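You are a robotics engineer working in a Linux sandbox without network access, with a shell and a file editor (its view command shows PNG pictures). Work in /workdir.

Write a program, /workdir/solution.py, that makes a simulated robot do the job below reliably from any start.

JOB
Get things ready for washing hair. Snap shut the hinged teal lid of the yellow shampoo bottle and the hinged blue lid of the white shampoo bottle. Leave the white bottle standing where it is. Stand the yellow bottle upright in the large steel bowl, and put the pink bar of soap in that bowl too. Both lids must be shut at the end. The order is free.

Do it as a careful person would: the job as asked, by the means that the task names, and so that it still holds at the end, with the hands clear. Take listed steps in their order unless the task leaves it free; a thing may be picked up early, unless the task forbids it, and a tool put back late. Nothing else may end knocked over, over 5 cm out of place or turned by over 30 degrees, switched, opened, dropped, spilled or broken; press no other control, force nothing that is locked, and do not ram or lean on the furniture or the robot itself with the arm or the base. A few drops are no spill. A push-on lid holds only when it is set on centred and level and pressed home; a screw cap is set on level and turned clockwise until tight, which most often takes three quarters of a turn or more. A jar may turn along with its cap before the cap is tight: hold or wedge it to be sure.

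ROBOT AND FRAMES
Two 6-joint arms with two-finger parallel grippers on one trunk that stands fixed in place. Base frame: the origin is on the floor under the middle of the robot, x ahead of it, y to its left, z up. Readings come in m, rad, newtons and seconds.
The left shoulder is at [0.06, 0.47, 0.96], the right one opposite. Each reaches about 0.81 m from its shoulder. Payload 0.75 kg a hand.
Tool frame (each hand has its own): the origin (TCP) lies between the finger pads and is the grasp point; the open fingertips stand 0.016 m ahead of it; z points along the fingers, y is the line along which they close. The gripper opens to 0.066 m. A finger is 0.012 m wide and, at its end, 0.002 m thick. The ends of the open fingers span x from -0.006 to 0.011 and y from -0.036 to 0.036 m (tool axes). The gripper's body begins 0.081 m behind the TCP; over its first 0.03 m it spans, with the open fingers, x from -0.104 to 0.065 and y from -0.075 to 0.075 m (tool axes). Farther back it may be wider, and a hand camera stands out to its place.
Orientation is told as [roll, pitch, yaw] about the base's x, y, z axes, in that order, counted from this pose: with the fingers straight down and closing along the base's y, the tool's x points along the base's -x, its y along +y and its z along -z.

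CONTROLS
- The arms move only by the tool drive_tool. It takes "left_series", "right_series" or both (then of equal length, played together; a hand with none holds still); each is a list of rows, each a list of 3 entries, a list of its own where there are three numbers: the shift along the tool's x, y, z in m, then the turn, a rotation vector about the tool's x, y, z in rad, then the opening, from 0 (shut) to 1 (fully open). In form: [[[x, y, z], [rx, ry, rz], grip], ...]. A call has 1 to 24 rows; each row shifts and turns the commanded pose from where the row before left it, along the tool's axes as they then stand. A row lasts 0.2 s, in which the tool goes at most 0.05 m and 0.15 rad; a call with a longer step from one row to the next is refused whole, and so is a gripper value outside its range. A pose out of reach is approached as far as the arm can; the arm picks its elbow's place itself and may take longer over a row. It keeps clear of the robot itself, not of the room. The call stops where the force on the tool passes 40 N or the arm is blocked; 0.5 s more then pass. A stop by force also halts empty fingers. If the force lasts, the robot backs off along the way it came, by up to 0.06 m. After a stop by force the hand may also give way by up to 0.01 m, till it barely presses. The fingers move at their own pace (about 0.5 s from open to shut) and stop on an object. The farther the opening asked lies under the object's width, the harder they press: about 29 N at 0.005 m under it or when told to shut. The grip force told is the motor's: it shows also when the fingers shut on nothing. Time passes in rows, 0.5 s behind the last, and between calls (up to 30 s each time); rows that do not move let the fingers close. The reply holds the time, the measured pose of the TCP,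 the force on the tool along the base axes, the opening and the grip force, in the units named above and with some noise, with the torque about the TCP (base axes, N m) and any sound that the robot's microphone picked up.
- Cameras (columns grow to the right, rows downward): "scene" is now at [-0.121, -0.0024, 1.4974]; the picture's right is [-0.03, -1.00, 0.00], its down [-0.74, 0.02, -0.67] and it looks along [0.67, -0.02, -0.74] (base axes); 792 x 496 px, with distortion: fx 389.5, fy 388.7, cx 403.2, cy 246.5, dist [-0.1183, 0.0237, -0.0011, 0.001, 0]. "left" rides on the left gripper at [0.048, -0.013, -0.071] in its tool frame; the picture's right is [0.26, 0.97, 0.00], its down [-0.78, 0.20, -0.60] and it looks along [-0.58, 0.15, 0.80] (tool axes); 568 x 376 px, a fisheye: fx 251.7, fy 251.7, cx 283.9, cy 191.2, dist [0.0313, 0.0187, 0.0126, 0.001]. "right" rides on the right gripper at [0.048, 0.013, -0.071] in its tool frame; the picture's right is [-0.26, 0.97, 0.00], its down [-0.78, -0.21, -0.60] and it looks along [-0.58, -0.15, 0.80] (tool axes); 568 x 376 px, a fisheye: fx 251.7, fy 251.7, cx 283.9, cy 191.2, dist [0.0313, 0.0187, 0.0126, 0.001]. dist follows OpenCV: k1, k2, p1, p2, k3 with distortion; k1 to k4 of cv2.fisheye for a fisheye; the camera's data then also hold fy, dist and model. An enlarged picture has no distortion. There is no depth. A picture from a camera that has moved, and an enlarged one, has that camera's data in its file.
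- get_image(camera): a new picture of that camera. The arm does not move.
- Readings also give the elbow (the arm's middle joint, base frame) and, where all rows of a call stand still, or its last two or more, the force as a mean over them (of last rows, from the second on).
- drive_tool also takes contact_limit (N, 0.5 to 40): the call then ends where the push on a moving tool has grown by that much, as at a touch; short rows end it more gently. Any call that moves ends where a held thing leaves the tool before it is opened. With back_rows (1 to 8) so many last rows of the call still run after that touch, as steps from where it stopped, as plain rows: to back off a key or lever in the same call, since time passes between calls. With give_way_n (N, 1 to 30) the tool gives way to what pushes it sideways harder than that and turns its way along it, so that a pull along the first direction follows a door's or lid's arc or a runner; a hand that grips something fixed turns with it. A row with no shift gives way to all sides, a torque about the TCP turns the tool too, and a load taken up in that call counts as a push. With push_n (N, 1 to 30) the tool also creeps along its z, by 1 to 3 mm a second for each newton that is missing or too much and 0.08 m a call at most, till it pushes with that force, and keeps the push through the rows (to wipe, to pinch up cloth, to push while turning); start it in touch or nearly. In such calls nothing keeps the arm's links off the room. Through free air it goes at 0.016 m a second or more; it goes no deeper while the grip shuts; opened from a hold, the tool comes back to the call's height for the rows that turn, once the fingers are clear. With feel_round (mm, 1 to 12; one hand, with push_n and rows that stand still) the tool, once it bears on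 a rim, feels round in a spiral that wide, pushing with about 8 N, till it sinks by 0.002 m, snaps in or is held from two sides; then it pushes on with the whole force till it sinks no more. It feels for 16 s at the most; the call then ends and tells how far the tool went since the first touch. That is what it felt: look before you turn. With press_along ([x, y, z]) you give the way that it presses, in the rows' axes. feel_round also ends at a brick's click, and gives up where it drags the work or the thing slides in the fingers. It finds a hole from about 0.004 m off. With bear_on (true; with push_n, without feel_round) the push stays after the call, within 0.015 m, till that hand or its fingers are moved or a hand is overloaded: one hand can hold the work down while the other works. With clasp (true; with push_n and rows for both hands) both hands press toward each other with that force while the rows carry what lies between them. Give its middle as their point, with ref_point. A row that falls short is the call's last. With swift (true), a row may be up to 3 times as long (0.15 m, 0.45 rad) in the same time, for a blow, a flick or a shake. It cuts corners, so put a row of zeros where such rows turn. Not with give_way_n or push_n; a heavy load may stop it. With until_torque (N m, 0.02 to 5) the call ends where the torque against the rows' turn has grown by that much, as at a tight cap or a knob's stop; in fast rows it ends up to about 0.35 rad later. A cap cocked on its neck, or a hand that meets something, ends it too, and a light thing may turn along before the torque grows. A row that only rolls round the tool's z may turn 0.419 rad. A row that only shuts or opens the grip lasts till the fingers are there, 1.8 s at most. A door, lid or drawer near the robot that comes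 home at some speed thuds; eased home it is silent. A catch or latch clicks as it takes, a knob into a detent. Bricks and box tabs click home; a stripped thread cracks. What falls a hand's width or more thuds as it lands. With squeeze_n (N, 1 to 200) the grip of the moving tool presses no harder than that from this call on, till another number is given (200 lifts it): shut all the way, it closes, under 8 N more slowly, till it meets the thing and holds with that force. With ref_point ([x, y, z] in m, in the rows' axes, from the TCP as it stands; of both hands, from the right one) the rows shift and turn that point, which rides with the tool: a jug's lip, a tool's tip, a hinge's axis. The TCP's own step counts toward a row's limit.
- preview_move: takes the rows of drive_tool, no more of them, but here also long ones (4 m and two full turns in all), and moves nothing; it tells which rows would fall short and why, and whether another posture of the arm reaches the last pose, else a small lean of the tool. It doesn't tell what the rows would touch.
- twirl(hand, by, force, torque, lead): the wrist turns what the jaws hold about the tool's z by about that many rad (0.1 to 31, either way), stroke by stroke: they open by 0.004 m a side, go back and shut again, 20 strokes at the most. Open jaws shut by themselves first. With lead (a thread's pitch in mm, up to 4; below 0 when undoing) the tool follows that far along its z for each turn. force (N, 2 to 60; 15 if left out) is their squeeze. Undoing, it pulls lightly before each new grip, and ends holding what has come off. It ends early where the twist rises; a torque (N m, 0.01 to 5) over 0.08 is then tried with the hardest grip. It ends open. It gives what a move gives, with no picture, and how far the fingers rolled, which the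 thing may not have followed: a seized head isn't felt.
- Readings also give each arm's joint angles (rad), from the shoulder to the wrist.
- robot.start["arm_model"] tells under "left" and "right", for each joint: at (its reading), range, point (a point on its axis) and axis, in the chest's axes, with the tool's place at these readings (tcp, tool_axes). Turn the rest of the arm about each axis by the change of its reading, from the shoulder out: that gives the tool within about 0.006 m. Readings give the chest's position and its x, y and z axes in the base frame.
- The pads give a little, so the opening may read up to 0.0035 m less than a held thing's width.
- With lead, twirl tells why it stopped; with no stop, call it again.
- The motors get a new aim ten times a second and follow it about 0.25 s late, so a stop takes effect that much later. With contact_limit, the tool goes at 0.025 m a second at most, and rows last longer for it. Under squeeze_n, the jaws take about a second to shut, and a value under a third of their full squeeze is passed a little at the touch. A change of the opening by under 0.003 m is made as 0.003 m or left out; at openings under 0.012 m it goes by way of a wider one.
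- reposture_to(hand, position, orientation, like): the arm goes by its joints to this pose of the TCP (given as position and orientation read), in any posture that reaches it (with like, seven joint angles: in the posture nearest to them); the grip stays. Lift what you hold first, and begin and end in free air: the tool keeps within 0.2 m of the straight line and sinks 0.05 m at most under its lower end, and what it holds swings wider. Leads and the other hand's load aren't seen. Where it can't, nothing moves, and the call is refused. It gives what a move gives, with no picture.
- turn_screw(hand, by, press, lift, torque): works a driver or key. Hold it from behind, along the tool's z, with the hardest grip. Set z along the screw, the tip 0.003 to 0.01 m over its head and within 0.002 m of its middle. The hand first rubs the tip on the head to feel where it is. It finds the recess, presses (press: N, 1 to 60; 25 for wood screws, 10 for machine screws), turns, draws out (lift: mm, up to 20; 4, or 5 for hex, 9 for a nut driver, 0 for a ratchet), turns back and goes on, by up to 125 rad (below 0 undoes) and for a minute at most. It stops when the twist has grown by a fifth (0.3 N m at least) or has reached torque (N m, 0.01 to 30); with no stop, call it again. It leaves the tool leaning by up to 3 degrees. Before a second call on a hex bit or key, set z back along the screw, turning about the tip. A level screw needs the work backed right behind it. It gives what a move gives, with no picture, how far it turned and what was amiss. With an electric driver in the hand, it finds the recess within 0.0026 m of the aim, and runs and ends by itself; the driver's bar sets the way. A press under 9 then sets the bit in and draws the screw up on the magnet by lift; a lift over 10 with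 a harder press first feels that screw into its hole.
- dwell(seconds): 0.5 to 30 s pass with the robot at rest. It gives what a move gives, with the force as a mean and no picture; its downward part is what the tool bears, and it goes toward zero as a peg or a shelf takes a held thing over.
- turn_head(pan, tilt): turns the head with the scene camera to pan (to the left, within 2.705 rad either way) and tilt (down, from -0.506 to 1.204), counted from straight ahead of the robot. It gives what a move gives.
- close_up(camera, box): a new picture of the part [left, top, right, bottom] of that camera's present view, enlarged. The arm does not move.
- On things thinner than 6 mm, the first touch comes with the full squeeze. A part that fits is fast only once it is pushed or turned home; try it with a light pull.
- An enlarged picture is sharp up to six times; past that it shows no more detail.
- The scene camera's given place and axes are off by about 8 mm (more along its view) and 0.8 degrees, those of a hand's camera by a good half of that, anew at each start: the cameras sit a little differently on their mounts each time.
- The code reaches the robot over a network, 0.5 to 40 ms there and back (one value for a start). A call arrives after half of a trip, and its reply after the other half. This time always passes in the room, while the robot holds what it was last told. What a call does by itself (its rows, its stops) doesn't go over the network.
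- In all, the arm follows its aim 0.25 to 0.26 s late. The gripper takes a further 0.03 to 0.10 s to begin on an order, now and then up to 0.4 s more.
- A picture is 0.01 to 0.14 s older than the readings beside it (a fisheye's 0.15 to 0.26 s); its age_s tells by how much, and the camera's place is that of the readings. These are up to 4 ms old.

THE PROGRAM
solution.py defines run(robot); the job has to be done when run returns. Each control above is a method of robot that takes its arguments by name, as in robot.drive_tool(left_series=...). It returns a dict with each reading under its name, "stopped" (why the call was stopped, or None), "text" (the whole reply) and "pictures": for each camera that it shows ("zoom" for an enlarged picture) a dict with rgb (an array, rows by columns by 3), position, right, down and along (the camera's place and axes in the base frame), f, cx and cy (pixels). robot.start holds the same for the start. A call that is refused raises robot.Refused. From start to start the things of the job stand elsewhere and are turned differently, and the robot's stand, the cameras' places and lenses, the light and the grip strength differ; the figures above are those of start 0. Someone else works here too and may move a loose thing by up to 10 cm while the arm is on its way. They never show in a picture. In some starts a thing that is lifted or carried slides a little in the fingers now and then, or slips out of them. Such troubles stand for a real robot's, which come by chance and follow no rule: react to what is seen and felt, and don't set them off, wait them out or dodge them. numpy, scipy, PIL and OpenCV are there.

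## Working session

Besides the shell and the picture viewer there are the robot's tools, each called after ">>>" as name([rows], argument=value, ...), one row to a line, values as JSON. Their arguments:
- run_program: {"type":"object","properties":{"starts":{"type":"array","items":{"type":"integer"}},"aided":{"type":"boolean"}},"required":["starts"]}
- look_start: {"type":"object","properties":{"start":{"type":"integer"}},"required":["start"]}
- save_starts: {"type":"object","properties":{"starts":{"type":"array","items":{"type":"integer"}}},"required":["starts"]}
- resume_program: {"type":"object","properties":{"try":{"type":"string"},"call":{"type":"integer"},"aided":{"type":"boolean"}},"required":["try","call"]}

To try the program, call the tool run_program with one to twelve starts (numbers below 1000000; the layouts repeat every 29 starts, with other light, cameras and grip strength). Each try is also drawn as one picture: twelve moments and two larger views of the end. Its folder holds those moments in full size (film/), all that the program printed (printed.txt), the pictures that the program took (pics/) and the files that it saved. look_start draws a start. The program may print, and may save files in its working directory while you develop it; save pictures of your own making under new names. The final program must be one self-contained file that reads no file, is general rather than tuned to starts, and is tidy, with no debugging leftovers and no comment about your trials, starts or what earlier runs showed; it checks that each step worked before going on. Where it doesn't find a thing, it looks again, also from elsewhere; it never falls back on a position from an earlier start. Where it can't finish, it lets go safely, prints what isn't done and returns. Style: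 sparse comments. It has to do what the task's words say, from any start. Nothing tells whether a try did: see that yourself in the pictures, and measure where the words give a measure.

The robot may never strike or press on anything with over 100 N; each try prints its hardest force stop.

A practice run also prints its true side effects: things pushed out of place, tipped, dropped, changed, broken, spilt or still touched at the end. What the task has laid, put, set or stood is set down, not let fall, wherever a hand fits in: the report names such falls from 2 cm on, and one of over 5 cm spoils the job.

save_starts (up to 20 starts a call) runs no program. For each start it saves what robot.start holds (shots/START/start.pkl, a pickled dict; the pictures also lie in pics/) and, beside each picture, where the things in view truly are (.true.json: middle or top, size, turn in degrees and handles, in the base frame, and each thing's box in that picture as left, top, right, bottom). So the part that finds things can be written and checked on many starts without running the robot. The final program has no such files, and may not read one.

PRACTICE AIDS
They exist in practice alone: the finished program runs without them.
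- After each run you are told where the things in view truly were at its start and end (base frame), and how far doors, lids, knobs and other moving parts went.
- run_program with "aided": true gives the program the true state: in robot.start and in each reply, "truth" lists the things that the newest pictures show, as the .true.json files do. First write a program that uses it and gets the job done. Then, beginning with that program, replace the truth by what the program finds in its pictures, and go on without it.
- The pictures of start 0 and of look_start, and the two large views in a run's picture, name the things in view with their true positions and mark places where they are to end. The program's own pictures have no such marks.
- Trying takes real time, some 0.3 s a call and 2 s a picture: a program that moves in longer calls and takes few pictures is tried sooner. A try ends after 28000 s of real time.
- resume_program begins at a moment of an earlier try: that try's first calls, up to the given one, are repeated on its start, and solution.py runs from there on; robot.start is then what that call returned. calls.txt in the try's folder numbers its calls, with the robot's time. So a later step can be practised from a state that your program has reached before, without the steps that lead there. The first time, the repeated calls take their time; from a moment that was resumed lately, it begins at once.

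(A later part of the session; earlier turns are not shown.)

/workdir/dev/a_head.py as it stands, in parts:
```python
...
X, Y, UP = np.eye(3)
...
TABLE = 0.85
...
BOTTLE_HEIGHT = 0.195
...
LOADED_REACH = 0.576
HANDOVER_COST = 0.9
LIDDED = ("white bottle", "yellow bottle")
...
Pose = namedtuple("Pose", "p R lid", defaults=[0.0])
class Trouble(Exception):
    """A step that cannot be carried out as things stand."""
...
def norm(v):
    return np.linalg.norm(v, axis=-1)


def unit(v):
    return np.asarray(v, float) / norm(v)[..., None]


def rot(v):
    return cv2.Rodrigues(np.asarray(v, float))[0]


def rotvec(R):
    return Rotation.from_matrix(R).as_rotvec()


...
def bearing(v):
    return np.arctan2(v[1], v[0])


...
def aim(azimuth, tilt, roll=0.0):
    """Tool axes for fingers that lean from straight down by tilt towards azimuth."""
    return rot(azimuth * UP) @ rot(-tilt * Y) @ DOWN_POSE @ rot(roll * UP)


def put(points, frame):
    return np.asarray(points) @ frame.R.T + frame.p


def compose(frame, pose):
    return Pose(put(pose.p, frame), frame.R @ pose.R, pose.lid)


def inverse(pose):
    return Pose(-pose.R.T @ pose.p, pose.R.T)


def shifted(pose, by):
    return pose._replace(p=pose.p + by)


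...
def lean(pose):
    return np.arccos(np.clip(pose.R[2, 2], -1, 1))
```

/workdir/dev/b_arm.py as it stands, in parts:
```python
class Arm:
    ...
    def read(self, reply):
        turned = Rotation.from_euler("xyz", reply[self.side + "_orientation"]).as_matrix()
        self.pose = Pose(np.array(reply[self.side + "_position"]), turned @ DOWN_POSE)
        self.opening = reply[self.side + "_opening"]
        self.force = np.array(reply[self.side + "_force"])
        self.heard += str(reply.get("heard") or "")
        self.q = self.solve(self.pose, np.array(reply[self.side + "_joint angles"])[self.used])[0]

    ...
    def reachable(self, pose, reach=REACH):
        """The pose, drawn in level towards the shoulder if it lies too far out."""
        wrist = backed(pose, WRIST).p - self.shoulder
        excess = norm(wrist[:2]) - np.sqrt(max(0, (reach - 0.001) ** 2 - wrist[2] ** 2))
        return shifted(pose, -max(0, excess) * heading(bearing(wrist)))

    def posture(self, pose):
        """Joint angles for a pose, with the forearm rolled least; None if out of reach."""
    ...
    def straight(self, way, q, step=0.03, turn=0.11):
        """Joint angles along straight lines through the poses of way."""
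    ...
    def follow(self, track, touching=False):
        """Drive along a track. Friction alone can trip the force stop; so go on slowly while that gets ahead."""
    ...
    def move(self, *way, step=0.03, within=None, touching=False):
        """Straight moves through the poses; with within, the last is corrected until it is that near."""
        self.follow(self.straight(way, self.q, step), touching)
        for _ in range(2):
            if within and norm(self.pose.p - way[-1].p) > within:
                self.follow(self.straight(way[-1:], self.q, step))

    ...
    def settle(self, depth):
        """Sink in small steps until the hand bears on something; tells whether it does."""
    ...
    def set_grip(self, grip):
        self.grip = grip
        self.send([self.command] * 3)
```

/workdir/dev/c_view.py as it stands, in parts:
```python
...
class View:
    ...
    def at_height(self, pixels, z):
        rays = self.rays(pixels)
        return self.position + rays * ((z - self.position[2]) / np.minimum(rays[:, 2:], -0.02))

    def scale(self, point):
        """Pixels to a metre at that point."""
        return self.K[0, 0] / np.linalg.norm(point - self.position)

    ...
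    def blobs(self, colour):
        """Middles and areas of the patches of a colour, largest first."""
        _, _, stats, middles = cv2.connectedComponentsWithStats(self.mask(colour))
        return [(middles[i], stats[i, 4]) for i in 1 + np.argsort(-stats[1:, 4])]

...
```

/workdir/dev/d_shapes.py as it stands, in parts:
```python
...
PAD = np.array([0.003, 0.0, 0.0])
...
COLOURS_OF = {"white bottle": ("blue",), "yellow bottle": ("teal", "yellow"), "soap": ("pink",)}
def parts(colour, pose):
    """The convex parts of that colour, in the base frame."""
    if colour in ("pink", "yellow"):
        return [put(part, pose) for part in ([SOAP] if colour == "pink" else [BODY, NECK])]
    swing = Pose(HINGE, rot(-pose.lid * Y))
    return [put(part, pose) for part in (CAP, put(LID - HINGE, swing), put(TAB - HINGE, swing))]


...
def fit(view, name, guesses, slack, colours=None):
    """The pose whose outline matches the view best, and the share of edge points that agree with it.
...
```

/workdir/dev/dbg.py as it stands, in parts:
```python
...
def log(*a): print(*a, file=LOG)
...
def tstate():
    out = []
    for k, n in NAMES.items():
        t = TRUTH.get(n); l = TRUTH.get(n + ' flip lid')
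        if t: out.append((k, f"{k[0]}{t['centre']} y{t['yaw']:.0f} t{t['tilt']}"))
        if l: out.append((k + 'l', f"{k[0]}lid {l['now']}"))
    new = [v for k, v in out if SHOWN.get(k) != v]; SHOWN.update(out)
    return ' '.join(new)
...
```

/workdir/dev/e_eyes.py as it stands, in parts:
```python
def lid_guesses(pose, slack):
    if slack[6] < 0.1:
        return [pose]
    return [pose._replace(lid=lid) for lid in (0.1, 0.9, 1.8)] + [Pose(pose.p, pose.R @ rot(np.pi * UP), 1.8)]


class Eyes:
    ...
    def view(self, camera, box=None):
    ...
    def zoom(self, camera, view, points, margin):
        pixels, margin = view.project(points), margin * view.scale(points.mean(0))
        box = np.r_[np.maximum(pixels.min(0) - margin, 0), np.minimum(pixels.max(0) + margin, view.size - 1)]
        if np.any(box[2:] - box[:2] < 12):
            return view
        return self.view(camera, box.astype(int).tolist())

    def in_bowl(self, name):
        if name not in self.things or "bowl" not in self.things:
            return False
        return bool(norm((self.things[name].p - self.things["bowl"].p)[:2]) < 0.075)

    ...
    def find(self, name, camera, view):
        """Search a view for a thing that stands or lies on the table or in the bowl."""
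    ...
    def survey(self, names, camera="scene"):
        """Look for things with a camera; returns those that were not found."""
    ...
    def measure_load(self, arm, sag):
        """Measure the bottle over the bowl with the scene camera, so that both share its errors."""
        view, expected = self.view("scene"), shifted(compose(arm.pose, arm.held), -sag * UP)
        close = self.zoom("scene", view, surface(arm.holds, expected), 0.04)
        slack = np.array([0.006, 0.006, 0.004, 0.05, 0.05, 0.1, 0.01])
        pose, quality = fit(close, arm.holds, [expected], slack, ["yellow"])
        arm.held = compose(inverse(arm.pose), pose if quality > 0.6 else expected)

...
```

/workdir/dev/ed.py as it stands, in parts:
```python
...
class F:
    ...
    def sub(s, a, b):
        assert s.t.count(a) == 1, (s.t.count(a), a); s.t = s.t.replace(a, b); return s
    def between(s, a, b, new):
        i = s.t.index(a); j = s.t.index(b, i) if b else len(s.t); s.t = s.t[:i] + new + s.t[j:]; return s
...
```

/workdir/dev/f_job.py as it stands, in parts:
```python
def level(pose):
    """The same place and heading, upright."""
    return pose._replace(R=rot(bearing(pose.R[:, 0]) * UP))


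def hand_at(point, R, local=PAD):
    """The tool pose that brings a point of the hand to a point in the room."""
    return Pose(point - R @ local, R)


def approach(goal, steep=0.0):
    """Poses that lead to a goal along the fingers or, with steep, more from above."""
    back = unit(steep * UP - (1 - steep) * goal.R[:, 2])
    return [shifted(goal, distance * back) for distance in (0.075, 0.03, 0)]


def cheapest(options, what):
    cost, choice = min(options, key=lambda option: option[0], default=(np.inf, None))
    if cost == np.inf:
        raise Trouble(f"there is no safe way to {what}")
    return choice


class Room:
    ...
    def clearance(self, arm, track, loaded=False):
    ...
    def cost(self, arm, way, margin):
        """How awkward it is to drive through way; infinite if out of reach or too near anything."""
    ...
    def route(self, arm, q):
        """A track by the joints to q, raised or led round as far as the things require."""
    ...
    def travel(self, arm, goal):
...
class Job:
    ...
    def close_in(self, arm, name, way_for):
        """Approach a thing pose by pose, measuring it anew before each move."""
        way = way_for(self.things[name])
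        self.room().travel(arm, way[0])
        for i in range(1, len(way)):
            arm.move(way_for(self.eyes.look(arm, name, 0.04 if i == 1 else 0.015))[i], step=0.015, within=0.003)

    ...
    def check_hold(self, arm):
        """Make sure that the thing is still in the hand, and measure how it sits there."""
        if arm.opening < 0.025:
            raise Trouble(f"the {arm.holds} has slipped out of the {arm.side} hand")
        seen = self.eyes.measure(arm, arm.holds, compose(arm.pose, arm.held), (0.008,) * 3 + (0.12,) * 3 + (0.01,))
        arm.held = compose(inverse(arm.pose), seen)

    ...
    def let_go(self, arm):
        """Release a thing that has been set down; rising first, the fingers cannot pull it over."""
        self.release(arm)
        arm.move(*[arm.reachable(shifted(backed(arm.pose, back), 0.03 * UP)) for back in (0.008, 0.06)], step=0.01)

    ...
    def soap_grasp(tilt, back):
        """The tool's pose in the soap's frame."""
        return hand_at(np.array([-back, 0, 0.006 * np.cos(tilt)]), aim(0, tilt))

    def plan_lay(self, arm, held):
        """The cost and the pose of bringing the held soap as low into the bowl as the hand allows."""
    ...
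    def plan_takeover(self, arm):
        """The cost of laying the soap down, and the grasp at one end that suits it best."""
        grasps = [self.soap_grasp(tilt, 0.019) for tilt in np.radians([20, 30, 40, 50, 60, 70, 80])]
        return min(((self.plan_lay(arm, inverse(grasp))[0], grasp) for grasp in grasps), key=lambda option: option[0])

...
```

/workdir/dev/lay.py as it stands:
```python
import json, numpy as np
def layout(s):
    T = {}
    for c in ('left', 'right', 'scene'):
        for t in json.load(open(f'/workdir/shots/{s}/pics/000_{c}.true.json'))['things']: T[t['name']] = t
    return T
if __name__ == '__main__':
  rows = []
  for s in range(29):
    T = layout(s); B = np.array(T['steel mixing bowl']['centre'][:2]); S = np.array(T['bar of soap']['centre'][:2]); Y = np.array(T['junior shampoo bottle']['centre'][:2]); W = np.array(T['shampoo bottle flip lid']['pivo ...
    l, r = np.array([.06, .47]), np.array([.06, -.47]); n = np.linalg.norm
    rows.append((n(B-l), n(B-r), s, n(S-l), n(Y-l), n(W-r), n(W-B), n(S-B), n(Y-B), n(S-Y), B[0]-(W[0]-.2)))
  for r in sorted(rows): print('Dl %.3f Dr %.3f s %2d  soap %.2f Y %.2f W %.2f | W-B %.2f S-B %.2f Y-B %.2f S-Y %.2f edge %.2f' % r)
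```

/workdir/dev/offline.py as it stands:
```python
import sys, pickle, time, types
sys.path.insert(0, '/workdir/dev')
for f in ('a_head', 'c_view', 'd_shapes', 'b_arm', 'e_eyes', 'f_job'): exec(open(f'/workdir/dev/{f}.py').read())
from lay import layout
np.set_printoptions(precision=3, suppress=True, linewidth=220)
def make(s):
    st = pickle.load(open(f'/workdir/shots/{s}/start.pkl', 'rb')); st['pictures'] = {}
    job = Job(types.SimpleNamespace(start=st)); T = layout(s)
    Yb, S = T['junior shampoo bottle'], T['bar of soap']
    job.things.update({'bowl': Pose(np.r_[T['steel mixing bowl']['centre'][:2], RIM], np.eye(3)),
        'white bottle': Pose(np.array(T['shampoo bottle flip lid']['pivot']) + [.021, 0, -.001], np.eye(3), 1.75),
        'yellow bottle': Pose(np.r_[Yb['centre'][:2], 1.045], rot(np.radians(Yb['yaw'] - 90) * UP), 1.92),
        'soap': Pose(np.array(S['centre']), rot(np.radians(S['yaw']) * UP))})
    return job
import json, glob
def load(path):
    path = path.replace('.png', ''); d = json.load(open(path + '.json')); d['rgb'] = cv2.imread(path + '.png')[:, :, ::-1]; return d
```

```bash
cd /workdir/dev; cat > /tmp/t.py <<'E'
exec(open('/workdir/dev/offline.py').read())
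job = make(24); arm = job.left
for n in LIDDED: job.things[n] = job.things[n]._replace(lid=0)
soap, room = level(job.things['soap']), job.room('soap'); R = []
handed = job.plan_takeover(job.right)[0] + HANDOVER_COST
for tilt, back in product(np.radians(np.arange(-15, 46, 7.5)), (0, 0.019, -0.019)):
    grasp = job.soap_grasp(tilt, back); lay = job.plan_lay(arm, inverse(grasp))[0]
    for turn, steep in product((0, np.pi), (0, 1)):
        way = approach(compose(soap, compose(Pose(0, rot(turn * UP)), grasp)), steep); c = room.cost(arm, way, .006)
        if c < 9:
            q = arm.posture(way[0]); R.append((round(c + min(lay, handed if back else 9) + 10 * abs(back), 2), round(np.degrees(tilt)), back, round(turn), steep, round(c, 2), round(lay, 2), round(1e3 * room.clearance(arm, [q] + arm.straight(way[1:], q)))))
print(handed); [print(*r) for r in sorted(R)[:10]]
E
python /tmp/t.py
```

```text
0.9161155329701209
0.85 30 -0.019 3 1 0.65 0.02 19
1.11 22 0 3 1 0.93 0.17 12
1.15 7 0 0 0 0.56 0.59 10
1.15 7 0 0 1 0.56 0.59 10
1.15 15 -0.019 0 0 0.6 0.35 9
1.15 15 -0.019 0 1 0.61 0.35 9
1.35 7 -0.019 0 0 0.62 0.54 9
1.35 7 -0.019 0 1 0.62 0.54 9
1.4 22 -0.019 3 0 1.06 0.15 8
1.41 22 -0.019 3 1 1.07 0.15 8
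```

```bash
cd /workdir; for r in 020_start2 022_start2 025_start118; do grep -B7 "slid down" runs/$r/log.txt | grep -v -E "^[<>]" | sed 's/err \[[^]]*\] [0-9.]*d F/F/; s/q \[.*op/op/; s/  */ /g; s/\[ /[/g' | cut -c1-170 | head -7; echo; done;  grep -A3 "> grasp yellow" runs/025_start118/log.txt | head -4 | sed 's/err \[[^]]*\] [0-9.]*d F/F/; s/q \[.*op/op/; s/  */ /g; s/\[ /[/g' | cut -c1-170;  grep -A3 "> grasp yellow" runs/020_start2/log.txt | head -4 | sed 's/err \[[^]]*\] [0-9.]*d F/F/; s/q \[.*op/op/; s/  */ /g; s/\[ /[/g' | cut -c1-170; grep -A3 "> grasp yellow" runs/022_start2/log.txt | sed -n 11,14p | sed 's/err \[[^]]*\] [0-9.]*d F/F/; s/q \[.*op/op/; s/  */ /g; s/\[ /[/g' | cut -c1-170
```

```text
 fit56 yellow bottle q=0.94 p [0.404 -0.081 1.049] yaw -147 up [-1.5 1.6] lid 4 moved [-1.4 -5.1 -18. ] | err [-0.2 2.2 -0.2] 10.4d lid 0.1 0.0s
 #172 nudge [408.7 -75.4 1067.4] [8. 9. 0.] y[0.406, -0.08, 0.953] y-67 t1
 #173 nudge [408.5 -75.3 1067.1] [9. 9. 2.] 
 #174 grip 1.0 0.066 0.0 y[0.406, -0.079, 0.951] y-67 t0 ylid -0.0
 #175 r t=224.8 to [0.381 -0.116 1.101] F [11. 12. 1.] op 0.066 

 #110 l t=140.3 to [0.521 0.236 1.053] F [2. 0. -2.] op 0.0424 y[0.519, 0.243, 0.949] y-75 t5 ylid 0.0
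 fit38 yellow bottle q=0.84 p [0.519 0.242 1.037] yaw -168 up [4.6 2.6] lid 0 moved [1.8 4.6 -16.2] | err [-5.3 -7.3 -7.2] -3.0d lid 0.0 0.0s
 #112 nudge [519.5 235.6 1051. ] [6. -1. 0.] 
 #113 nudge [520.2 235.6 1051.2] [15. -1. -0.] y[0.521, 0.243, 0.949] y-75 t5
 #114 grip 1.0 0.066 0.0 y[0.518, 0.237, 0.948] y-74 t1
 #115 l t=146.1 to [0.506 0.283 1.115] F [-1. -1. -9.] op 0.066 y[0.515, 0.236, 0.947] y-74 t0 ylid -0.0

> grasp yellow bottle
 #109 grip 0.0 0.0412 21.9 y[0.526, 0.244, 0.948] y-76 t2
 #110 l t=140.3 to [0.521 0.236 1.053] F [2. 0. -2.] op 0.0424 y[0.519, 0.243, 0.949] y-75 t5 ylid 0.0
 fit38 yellow bottle q=0.84 p [0.519 0.242 1.037] yaw -168 up [4.6 2.6] lid 0 moved [1.8 4.6 -16.2] | err [-5.3 -7.3 -7.2] -3.0d lid 0.0 0.0s
> grasp yellow bottle
 #94 grip 0.0 0.0413 32.6 y[0.528, 0.245, 0.948] y-75 t1 ylid -0.0
 #95 l t=127.9 to [0.521 0.234 1.052] F [4. -0. -8.] op 0.0432 y[0.523, 0.241, 0.949] y-76 t4 ylid 0.1
 fit31 yellow bottle q=0.86 p [0.522 0.235 1.037] yaw -169 up [4. -1.2] lid 4 moved [3.5 1.7 -14. ] | err [-5. -10.9 -7.5] -2.4d lid 0.1 0.1s
> grasp yellow bottle
 #169 grip 0.0 0.0398 32.8 y[0.405, -0.078, 0.951] y-66 t0 b[0.424, -0.065, 0.912] y177 t0
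 #170 r t=219.8 to [0.406 -0.074 1.068] F [1. 2. -2.] op 0.038 y[0.405, -0.081, 0.952] y-67 t1 ylid 0.1
 fit56 yellow bottle q=0.94 p [0.404 -0.081 1.049] yaw -147 up [-1.5 1.6] lid 4 moved [-1.4 -5.1 -18. ] | err [-0.2 2.2 -0.2] 10.4d lid 0.1 0.0s
```

```bash
cd /workdir/dev; cat > /tmp/e.py <<'E'
from ed import F
with F('e_eyes') as f:
    f.sub('''class Eyes:
''', '''def hunches(name, view, pixel):
    """Groups of poses that a patch of a thing's colour may stand for, each group with its slack."""
    rough = 0 if not view.fisheye else np.array([0, 0, 0.02, 0.1, 0.1, 0, 0])
    if name == "soap":
        p = view.at_height(pixel, TABLE + 0.022)[0] - 0.005 * UP
        guesses = [Pose(p, rot(yaw * UP)) for yaw in np.arange(4) * np.pi / 4]
        yield guesses, np.maximum(rough, [0.03, 0.03, 0.004, 0.1, 0.1, 1, 0.01])
        return
    p = view.at_height(pixel, TABLE + BOTTLE_HEIGHT + 0.006)[0] - 0.005 * UP
    guesses = [Pose(p, rot(yaw * UP), lid) for yaw in np.arange(8) * np.pi / 4 for lid in (0.1, 1.8)]
    yield guesses, np.maximum(rough, [0.03, 0.03, 0.004, 0.03, 0.015, 1, 0.5])
    bodies = [middle for middle, _ in view.blobs("yellow")[:3]] if name == "yellow bottle" else []
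    # It may lie on the table or lean on the bowl.
    for cap_height, body_height, spread in ((0.022, 0.022, 0.003), (0.15, 0.08, 0.02)) if bodies else ():
        cap = view.at_height(pixel, TABLE + cap_height)[0]
        axis = unit(cap - view.at_height(min(bodies, key=lambda body: norm(body - pixel)), TABLE + body_height)[0])
        R = rot(np.arccos(axis[2]) * unit(np.cross(UP, axis))) @ rot(bearing(axis) * UP)
        guesses = [Pose(cap, R @ rot(turn * UP), lid) for turn in (0, np.pi) for lid in (0.1, 1.8)]
        yield guesses, np.maximum(rough, [0.03, 0.03, spread, 10 * spread, 10 * spread, 0.3, 0.5])


class Eyes:
''')
    f.between('    def find(self, name', '    def survey(', '''    def find(self, name, camera, view):
        """Search a view for a thing on the table or in the bowl."""
        known, glimpsed = self.things.get(name), False
        for pixel, area in view.blobs(COLOURS_OF[name][0])[:4]:
            fits = [(None, 0.55)]
            for guesses, slack in hunches(name, view, pixel):
                p = guesses[0].p
                earlier = lid_guesses(known, slack) if known and norm(known.p - p) < 0.06 else []
                partly_hidden = name == "soap" and earlier and self.in_bowl(name)
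                glimpsed = glimpsed or partly_hidden
                if area < (0.016 * view.scale(p)) ** 2 or not (0.15 < p[0] < 0.85 and abs(p[1]) < 0.7):
                    continue
                outline = np.vstack([part for colour in COLOURS_OF[name] for part in parts(colour, guesses[0])])
                close = self.zoom(camera, view, outline, 0.045)
                for some in filter(None, (earlier, earlier + guesses)):
                    pose, quality = fit(close, name, some, slack)
                    if quality > 0.85:
                        return pose
                    if not partly_hidden:
                        fits.append((pose, quality))
            pose = max(fits, key=lambda found: found[1])[0]
            if pose:
                return pose
        return known if glimpsed else None

''')
with F('f_job') as f:
    f.sub('40 * max(0, margin + 0.018 - gap)', '65 * max(0, margin + 0.018 - gap)')
    f.between('    def travel(self', 'class Job:', '''    def travel(self, arm, goal):
        """Go to a distant pose; into a narrow place, straight down from above."""
        q = arm.posture(goal)
        if q is None:
            raise Trouble(f"the {arm.side} arm cannot reach there")
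        ending, gap = [q], self.clearance(arm, [q], arm.holds)
        if gap < 0.025 and norm(goal.p - arm.pose.p) > 0.15:
            with suppress(Trouble):
                rise = arm.straight([arm.reachable(shifted(goal, 0.1 * UP))], q, 0.02)
                if self.clearance(arm, rise, arm.holds) > gap - 0.002:
                    ending = rise[::-1] + ending
        arm.follow(self.route(arm, ending[0]) + ending[1:])
        if norm(arm.pose.p - goal.p) > 0.01 or norm(rotvec(arm.pose.R @ goal.R.T)) > 0.06:
            arm.move(goal)


''')
    f.sub('''    def check_hold(self, arm):''', '''    def check_hold(self, arm, turn=0.12):''')
    f.sub('(0.008,) * 3 + (0.12,) * 3 + (0.01,))', '(0.008,) * 3 + (turn,) * 3 + (0.01,))')
    f.sub('''    # The whole job
''', '''    @staticmethod
    def righting(bottle, part):
        """The fallen bottle, swung that part of the way up about its foot."""
        axis = bottle.R[:, 2]
        across = unit(np.cross(axis, UP))
        foot = bottle.p - 0.192 * axis + 0.02 * np.cross(axis, across)
        return compose(Pose(foot, rot(part * lean(bottle) * across)), shifted(bottle, -foot))

    def righting_way(self, arm, bottle, first, last, roll):
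        """The hand's poses for that swing; the cap pivots between the fingers where the hand cannot follow."""
        way = [hand_at(put(-0.004 * UP, self.righting(bottle, part)),
                       aim(bearing(bottle.R[:, 2]), first + part * (last - first), roll))
               for part in np.linspace(0, 1, 7)]
        return way[:1] + [arm.reachable(pose, LOADED_REACH) for pose in way[1:]]

    def plan_righting(self):
        bottle, room, options = self.things["yellow bottle"], self.room("yellow bottle"), []
        tilts = np.radians(np.arange(-60, 61, 20))
        for arm, first, last, roll in product(self.arms, tilts, tilts, (0, np.pi)):
            pivot = lean(bottle) + first - last
            if 0 < lean(bottle) + first < 1.7 and -0.2 < pivot < 1.7:
                way = self.righting_way(arm, bottle, first, last, roll)
                dragged = norm(way[-1].p - self.righting(bottle, 1).p)
                cost = room.cost(arm, approach(way[0]) + way[1:], 0.006) + 0.4 * abs(pivot) + 10 * dragged
                options.append((cost, (arm, first, last, roll)))
        return cheapest(options, "stand the yellow bottle up")

    def right_bottle(self):
        arm, *plan = self.plan_righting()
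        self.close_in(arm, "yellow bottle", lambda bottle: approach(self.righting_way(arm, bottle, *plan)[0]))
        bottle = self.things["yellow bottle"]
        way = self.righting_way(arm, bottle, *plan)
        self.grasp(arm, "yellow bottle")
        arm.taken_at = way[-1]
        arm.held = compose(inverse(way[-1]), self.righting(bottle, 1)._replace(p=put(PAD, way[-1]) + 0.004 * UP))
        arm.move(*way[1:], arm.reachable(shifted(way[-1], 0.02 * UP), LOADED_REACH), step=0.012)
        for _ in range(2):
            self.check_hold(arm, 0.3)
            self.eyes.measure_load(arm, 0)
            bottle = compose(arm.pose, arm.held)
            arm.move(arm.reachable(compose(level(bottle), inverse(arm.held))), step=0.01)
        if norm((bottle.p - self.things["bowl"].p)[:2]) > 0.13:
            arm.settle(0.05)
            self.let_go(arm)

    # The whole job
''')
    f.sub('''        if name in self.missing or not self.eyes.in_bowl(name) or lean(self.things[name]) > 0.12:
''', '''        if name in self.things and lean(self.things[name]) > 0.35:
            steps.insert(0, ("stand the fallen yellow bottle up", [name, "bowl"], lambda attempt: self.right_bottle()))
        if name in self.missing or not self.eyes.in_bowl(name) or lean(self.things[name]) > 0.12:
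''')
with F('dbg') as f:
    f.sub("'raise_load', 'let_go')", "'raise_load', 'let_go', 'righting_way')")
    f.sub('_run = run\n', '''DROP = open('/workdir/dev/drop').read().strip() if False else "@DROP@"
_stand = Job.stand_bottle; DONE = []
def stand_bottle(self, arm):
    if DROP == 'table' and not DONE:
        DONE.append(1); rng = np.random.default_rng(int(abs(self.robot.start['left_force'][0]) * 1e3 + abs(arm.q[0]) * 1e5))
        b = compose(arm.pose, arm.held); t = Pose(b.p - .1 * UP, rot(rng.choice([-1, 1]) * .3 * b.R[:, 1]) @ b.R)
        arm.move(arm.reachable(compose(t, inverse(arm.held))), step=.015); arm.set_grip(1.0); arm.holds = None; self.robot.dwell(seconds=2); log('DROPPED', tstate()); raise Trouble('dropped on purpose')
    _stand(self, arm)
Job.stand_bottle = stand_bottle
_run = run
'''.replace("open('/workdir/dev/drop').read().strip() if False else ", ''))
E
PYTHONPATH=. python /tmp/e.py; cat > build.sh <<'E'
#!/bin/sh
# build.sh [dbg [table]]
cd /workdir/dev
cat a_head.py c_view.py d_shapes.py b_arm.py e_eyes.py f_job.py g_run.py > ../solution.py
[ "$1" = dbg ] && sed "s/@DROP@/$2/" dbg.py >> ../solution.py
python -c "import ast;ast.parse(open('/workdir/solution.py').read())"
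E
./build.sh dbg table; python t_find2.py | head -1; cat > t_right.py <<'E'
exec(open('/workdir/dev/offline.py').read())
from multiprocessing import Pool
def one(s):
    out = []
    for side in (1, -1):
        job = make(s); b = job.things['yellow bottle']._replace(lid=0); job.things.pop('soap')
        foot = put([side * .02, 0, -.192], b); f = compose(Pose(foot, rot(side * np.pi / 2 * b.R[:, 1])), shifted(b, -foot)); job.things['yellow bottle'] = f
        if norm((f.p - job.things['bowl'].p)[:2]) < .15: out.append('bowl'); continue
        t0 = time.time()
        try: arm, a, c, r = job.plan_righting(); out.append('%s%.0f,%.0f,%.0f' % (arm.side[0], *np.degrees([a, c, r])))
        except Trouble: out.append('NONE(%.2f,%.2f)' % tuple(f.p[:2]))
    return '%d %s' % (s, ' '.join(out))
print(' | '.join(Pool(4).map(one, range(29))))
E
time python t_right.py
```

```text
76 []
0 NONE(0.67,0.18) l-20,0,180 | 1 NONE(0.76,0.16) l-20,-20,180 | 2 l-20,-20,180 NONE(0.73,0.30) | 3 NONE(0.82,0.37) l-20,-20,180 | 4 bowl NONE(0.70,0.41) | 5 l-40,-40,180 NONE(0.70,0.17) | 6 NONE(0.44,0.13) NONE(0.68,0.48) | 7 NONE(0.62,0.13) l-20,0,180 | 8 NONE(0.79,0.16) l-20,-20,180 | 9 NONE(0.80,0.45) l0,0,180 | 10 NONE(0.75,0.28) l-20,-20,180 | 11 NONE(0.66,0.47) l0,20,180 | 12 l-20,0,180 NONE(0.73,0.34) | 13 NONE(0.78,0.34) l-20,-20,180 | 14 NONE(0.70,0.22) l-20,0,180 | 15 NONE(0.74,0.32) bowl | 16 NONE(0.75,0.23) l-20,-20,180 | 17 NONE(0.77,0.31) NONE(0.38,0.14) | 18 bowl l-40,-40,0 | 19 NONE(0.72,0.38) l-20,0,180 | 20 l0,20,180 NONE(0.61,0.25) | 21 bowl l-40,-40,180 | 22 NONE(0.72,0.41) l-40,-40,180 | 23 l-20,0,180 NONE(0.71,0.16) | 24 NONE(0.40,0.11) l0,60,180 | 25 NONE(0.54,0.11) NONE(0.75,0.48) | 26 NONE(0.67,0.44) l-20,20,180 | 27 NONE(0.78,0.42) NONE(0.46,0.13) | 28 NONE(0.81,0.22) l-20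,-20,180
real	0m9.937s
user	0m19.257s
sys	0m0.099s
```

```bash
cd /workdir; wc -l dev/*.py; cat dev/build.sh; cat dev/ed.py
```

```text
    94 dev/a_head.py
    14 dev/an3.py
    15 dev/an6.py
    15 dev/an_slip.py
    16 dev/an_stand.py
    19 dev/an_tau.py
   186 dev/b_arm.py
   124 dev/c_view.py
    25 dev/cols.py
   147 dev/d_shapes.py
   106 dev/dbg.py
    17 dev/dbg_proj.py
    23 dev/e1.py
    36 dev/e2.py
    19 dev/e3.py
    22 dev/e4.py
    25 dev/e5.py
    16 dev/e6.py
    13 dev/e7.py
    29 dev/e8.py
   186 dev/e_eyes.py
    10 dev/ed.py
   562 dev/f_job.py
    36 dev/fitbowl.py
    46 dev/fitfinger.py
    34 dev/fitfinger2.py
    68 dev/fitshape.py
    45 dev/fitshape2.py
    14 dev/fitshape3.py
    11 dev/g_run.py
    13 dev/lay.py
    94 dev/lib0.py
    24 dev/mk_load.py
    11 dev/mont.py
    17 dev/offline.py
   133 dev/old_b_arm.py
    15 dev/old_dbg.py
    13 dev/t2.py
    14 dev/t_bottle.py
    12 dev/t_bowl.py
     9 dev/t_find.py
    24 dev/t_find2.py
    23 dev/t_fit.py
     7 dev/t_lay.py
    13 dev/t_load.py
     7 dev/t_load2.py
     8 dev/t_mask.py
    10 dev/t_plan.py
    13 dev/t_right.py
    13 dev/t_rim.py
    21 dev/t_route.py
     9 dev/t_scene.py
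    19 dev/t_soap.py
    15 dev/x_sweep.py
  2510 total
#!/bin/sh
# build.sh [dbg [table]]
cd /workdir/dev
cat a_head.py c_view.py d_shapes.py b_arm.py e_eyes.py f_job.py g_run.py > ../solution.py
[ "$1" = dbg ] && sed "s/@DROP@/$2/" dbg.py >> ../solution.py
python -c "import ast;ast.parse(open('/workdir/solution.py').read())"
import contextlib
class F:
    def __init__(s, name): s.name = '/workdir/dev/' + name + '.py'; s.t = open(s.name).read()
    def sub(s, a, b):
        assert s.t.count(a) == 1, (s.t.count(a), a); s.t = s.t.replace(a, b); return s
    def between(s, a, b, new):
        i = s.t.index(a); j = s.t.index(b, i) if b else len(s.t); s.t = s.t[:i] + new + s.t[j:]; return s
    def __enter__(s): return s
    def __exit__(s, e, *a):
        if e is None: open(s.name, 'w').write(s.t)
```

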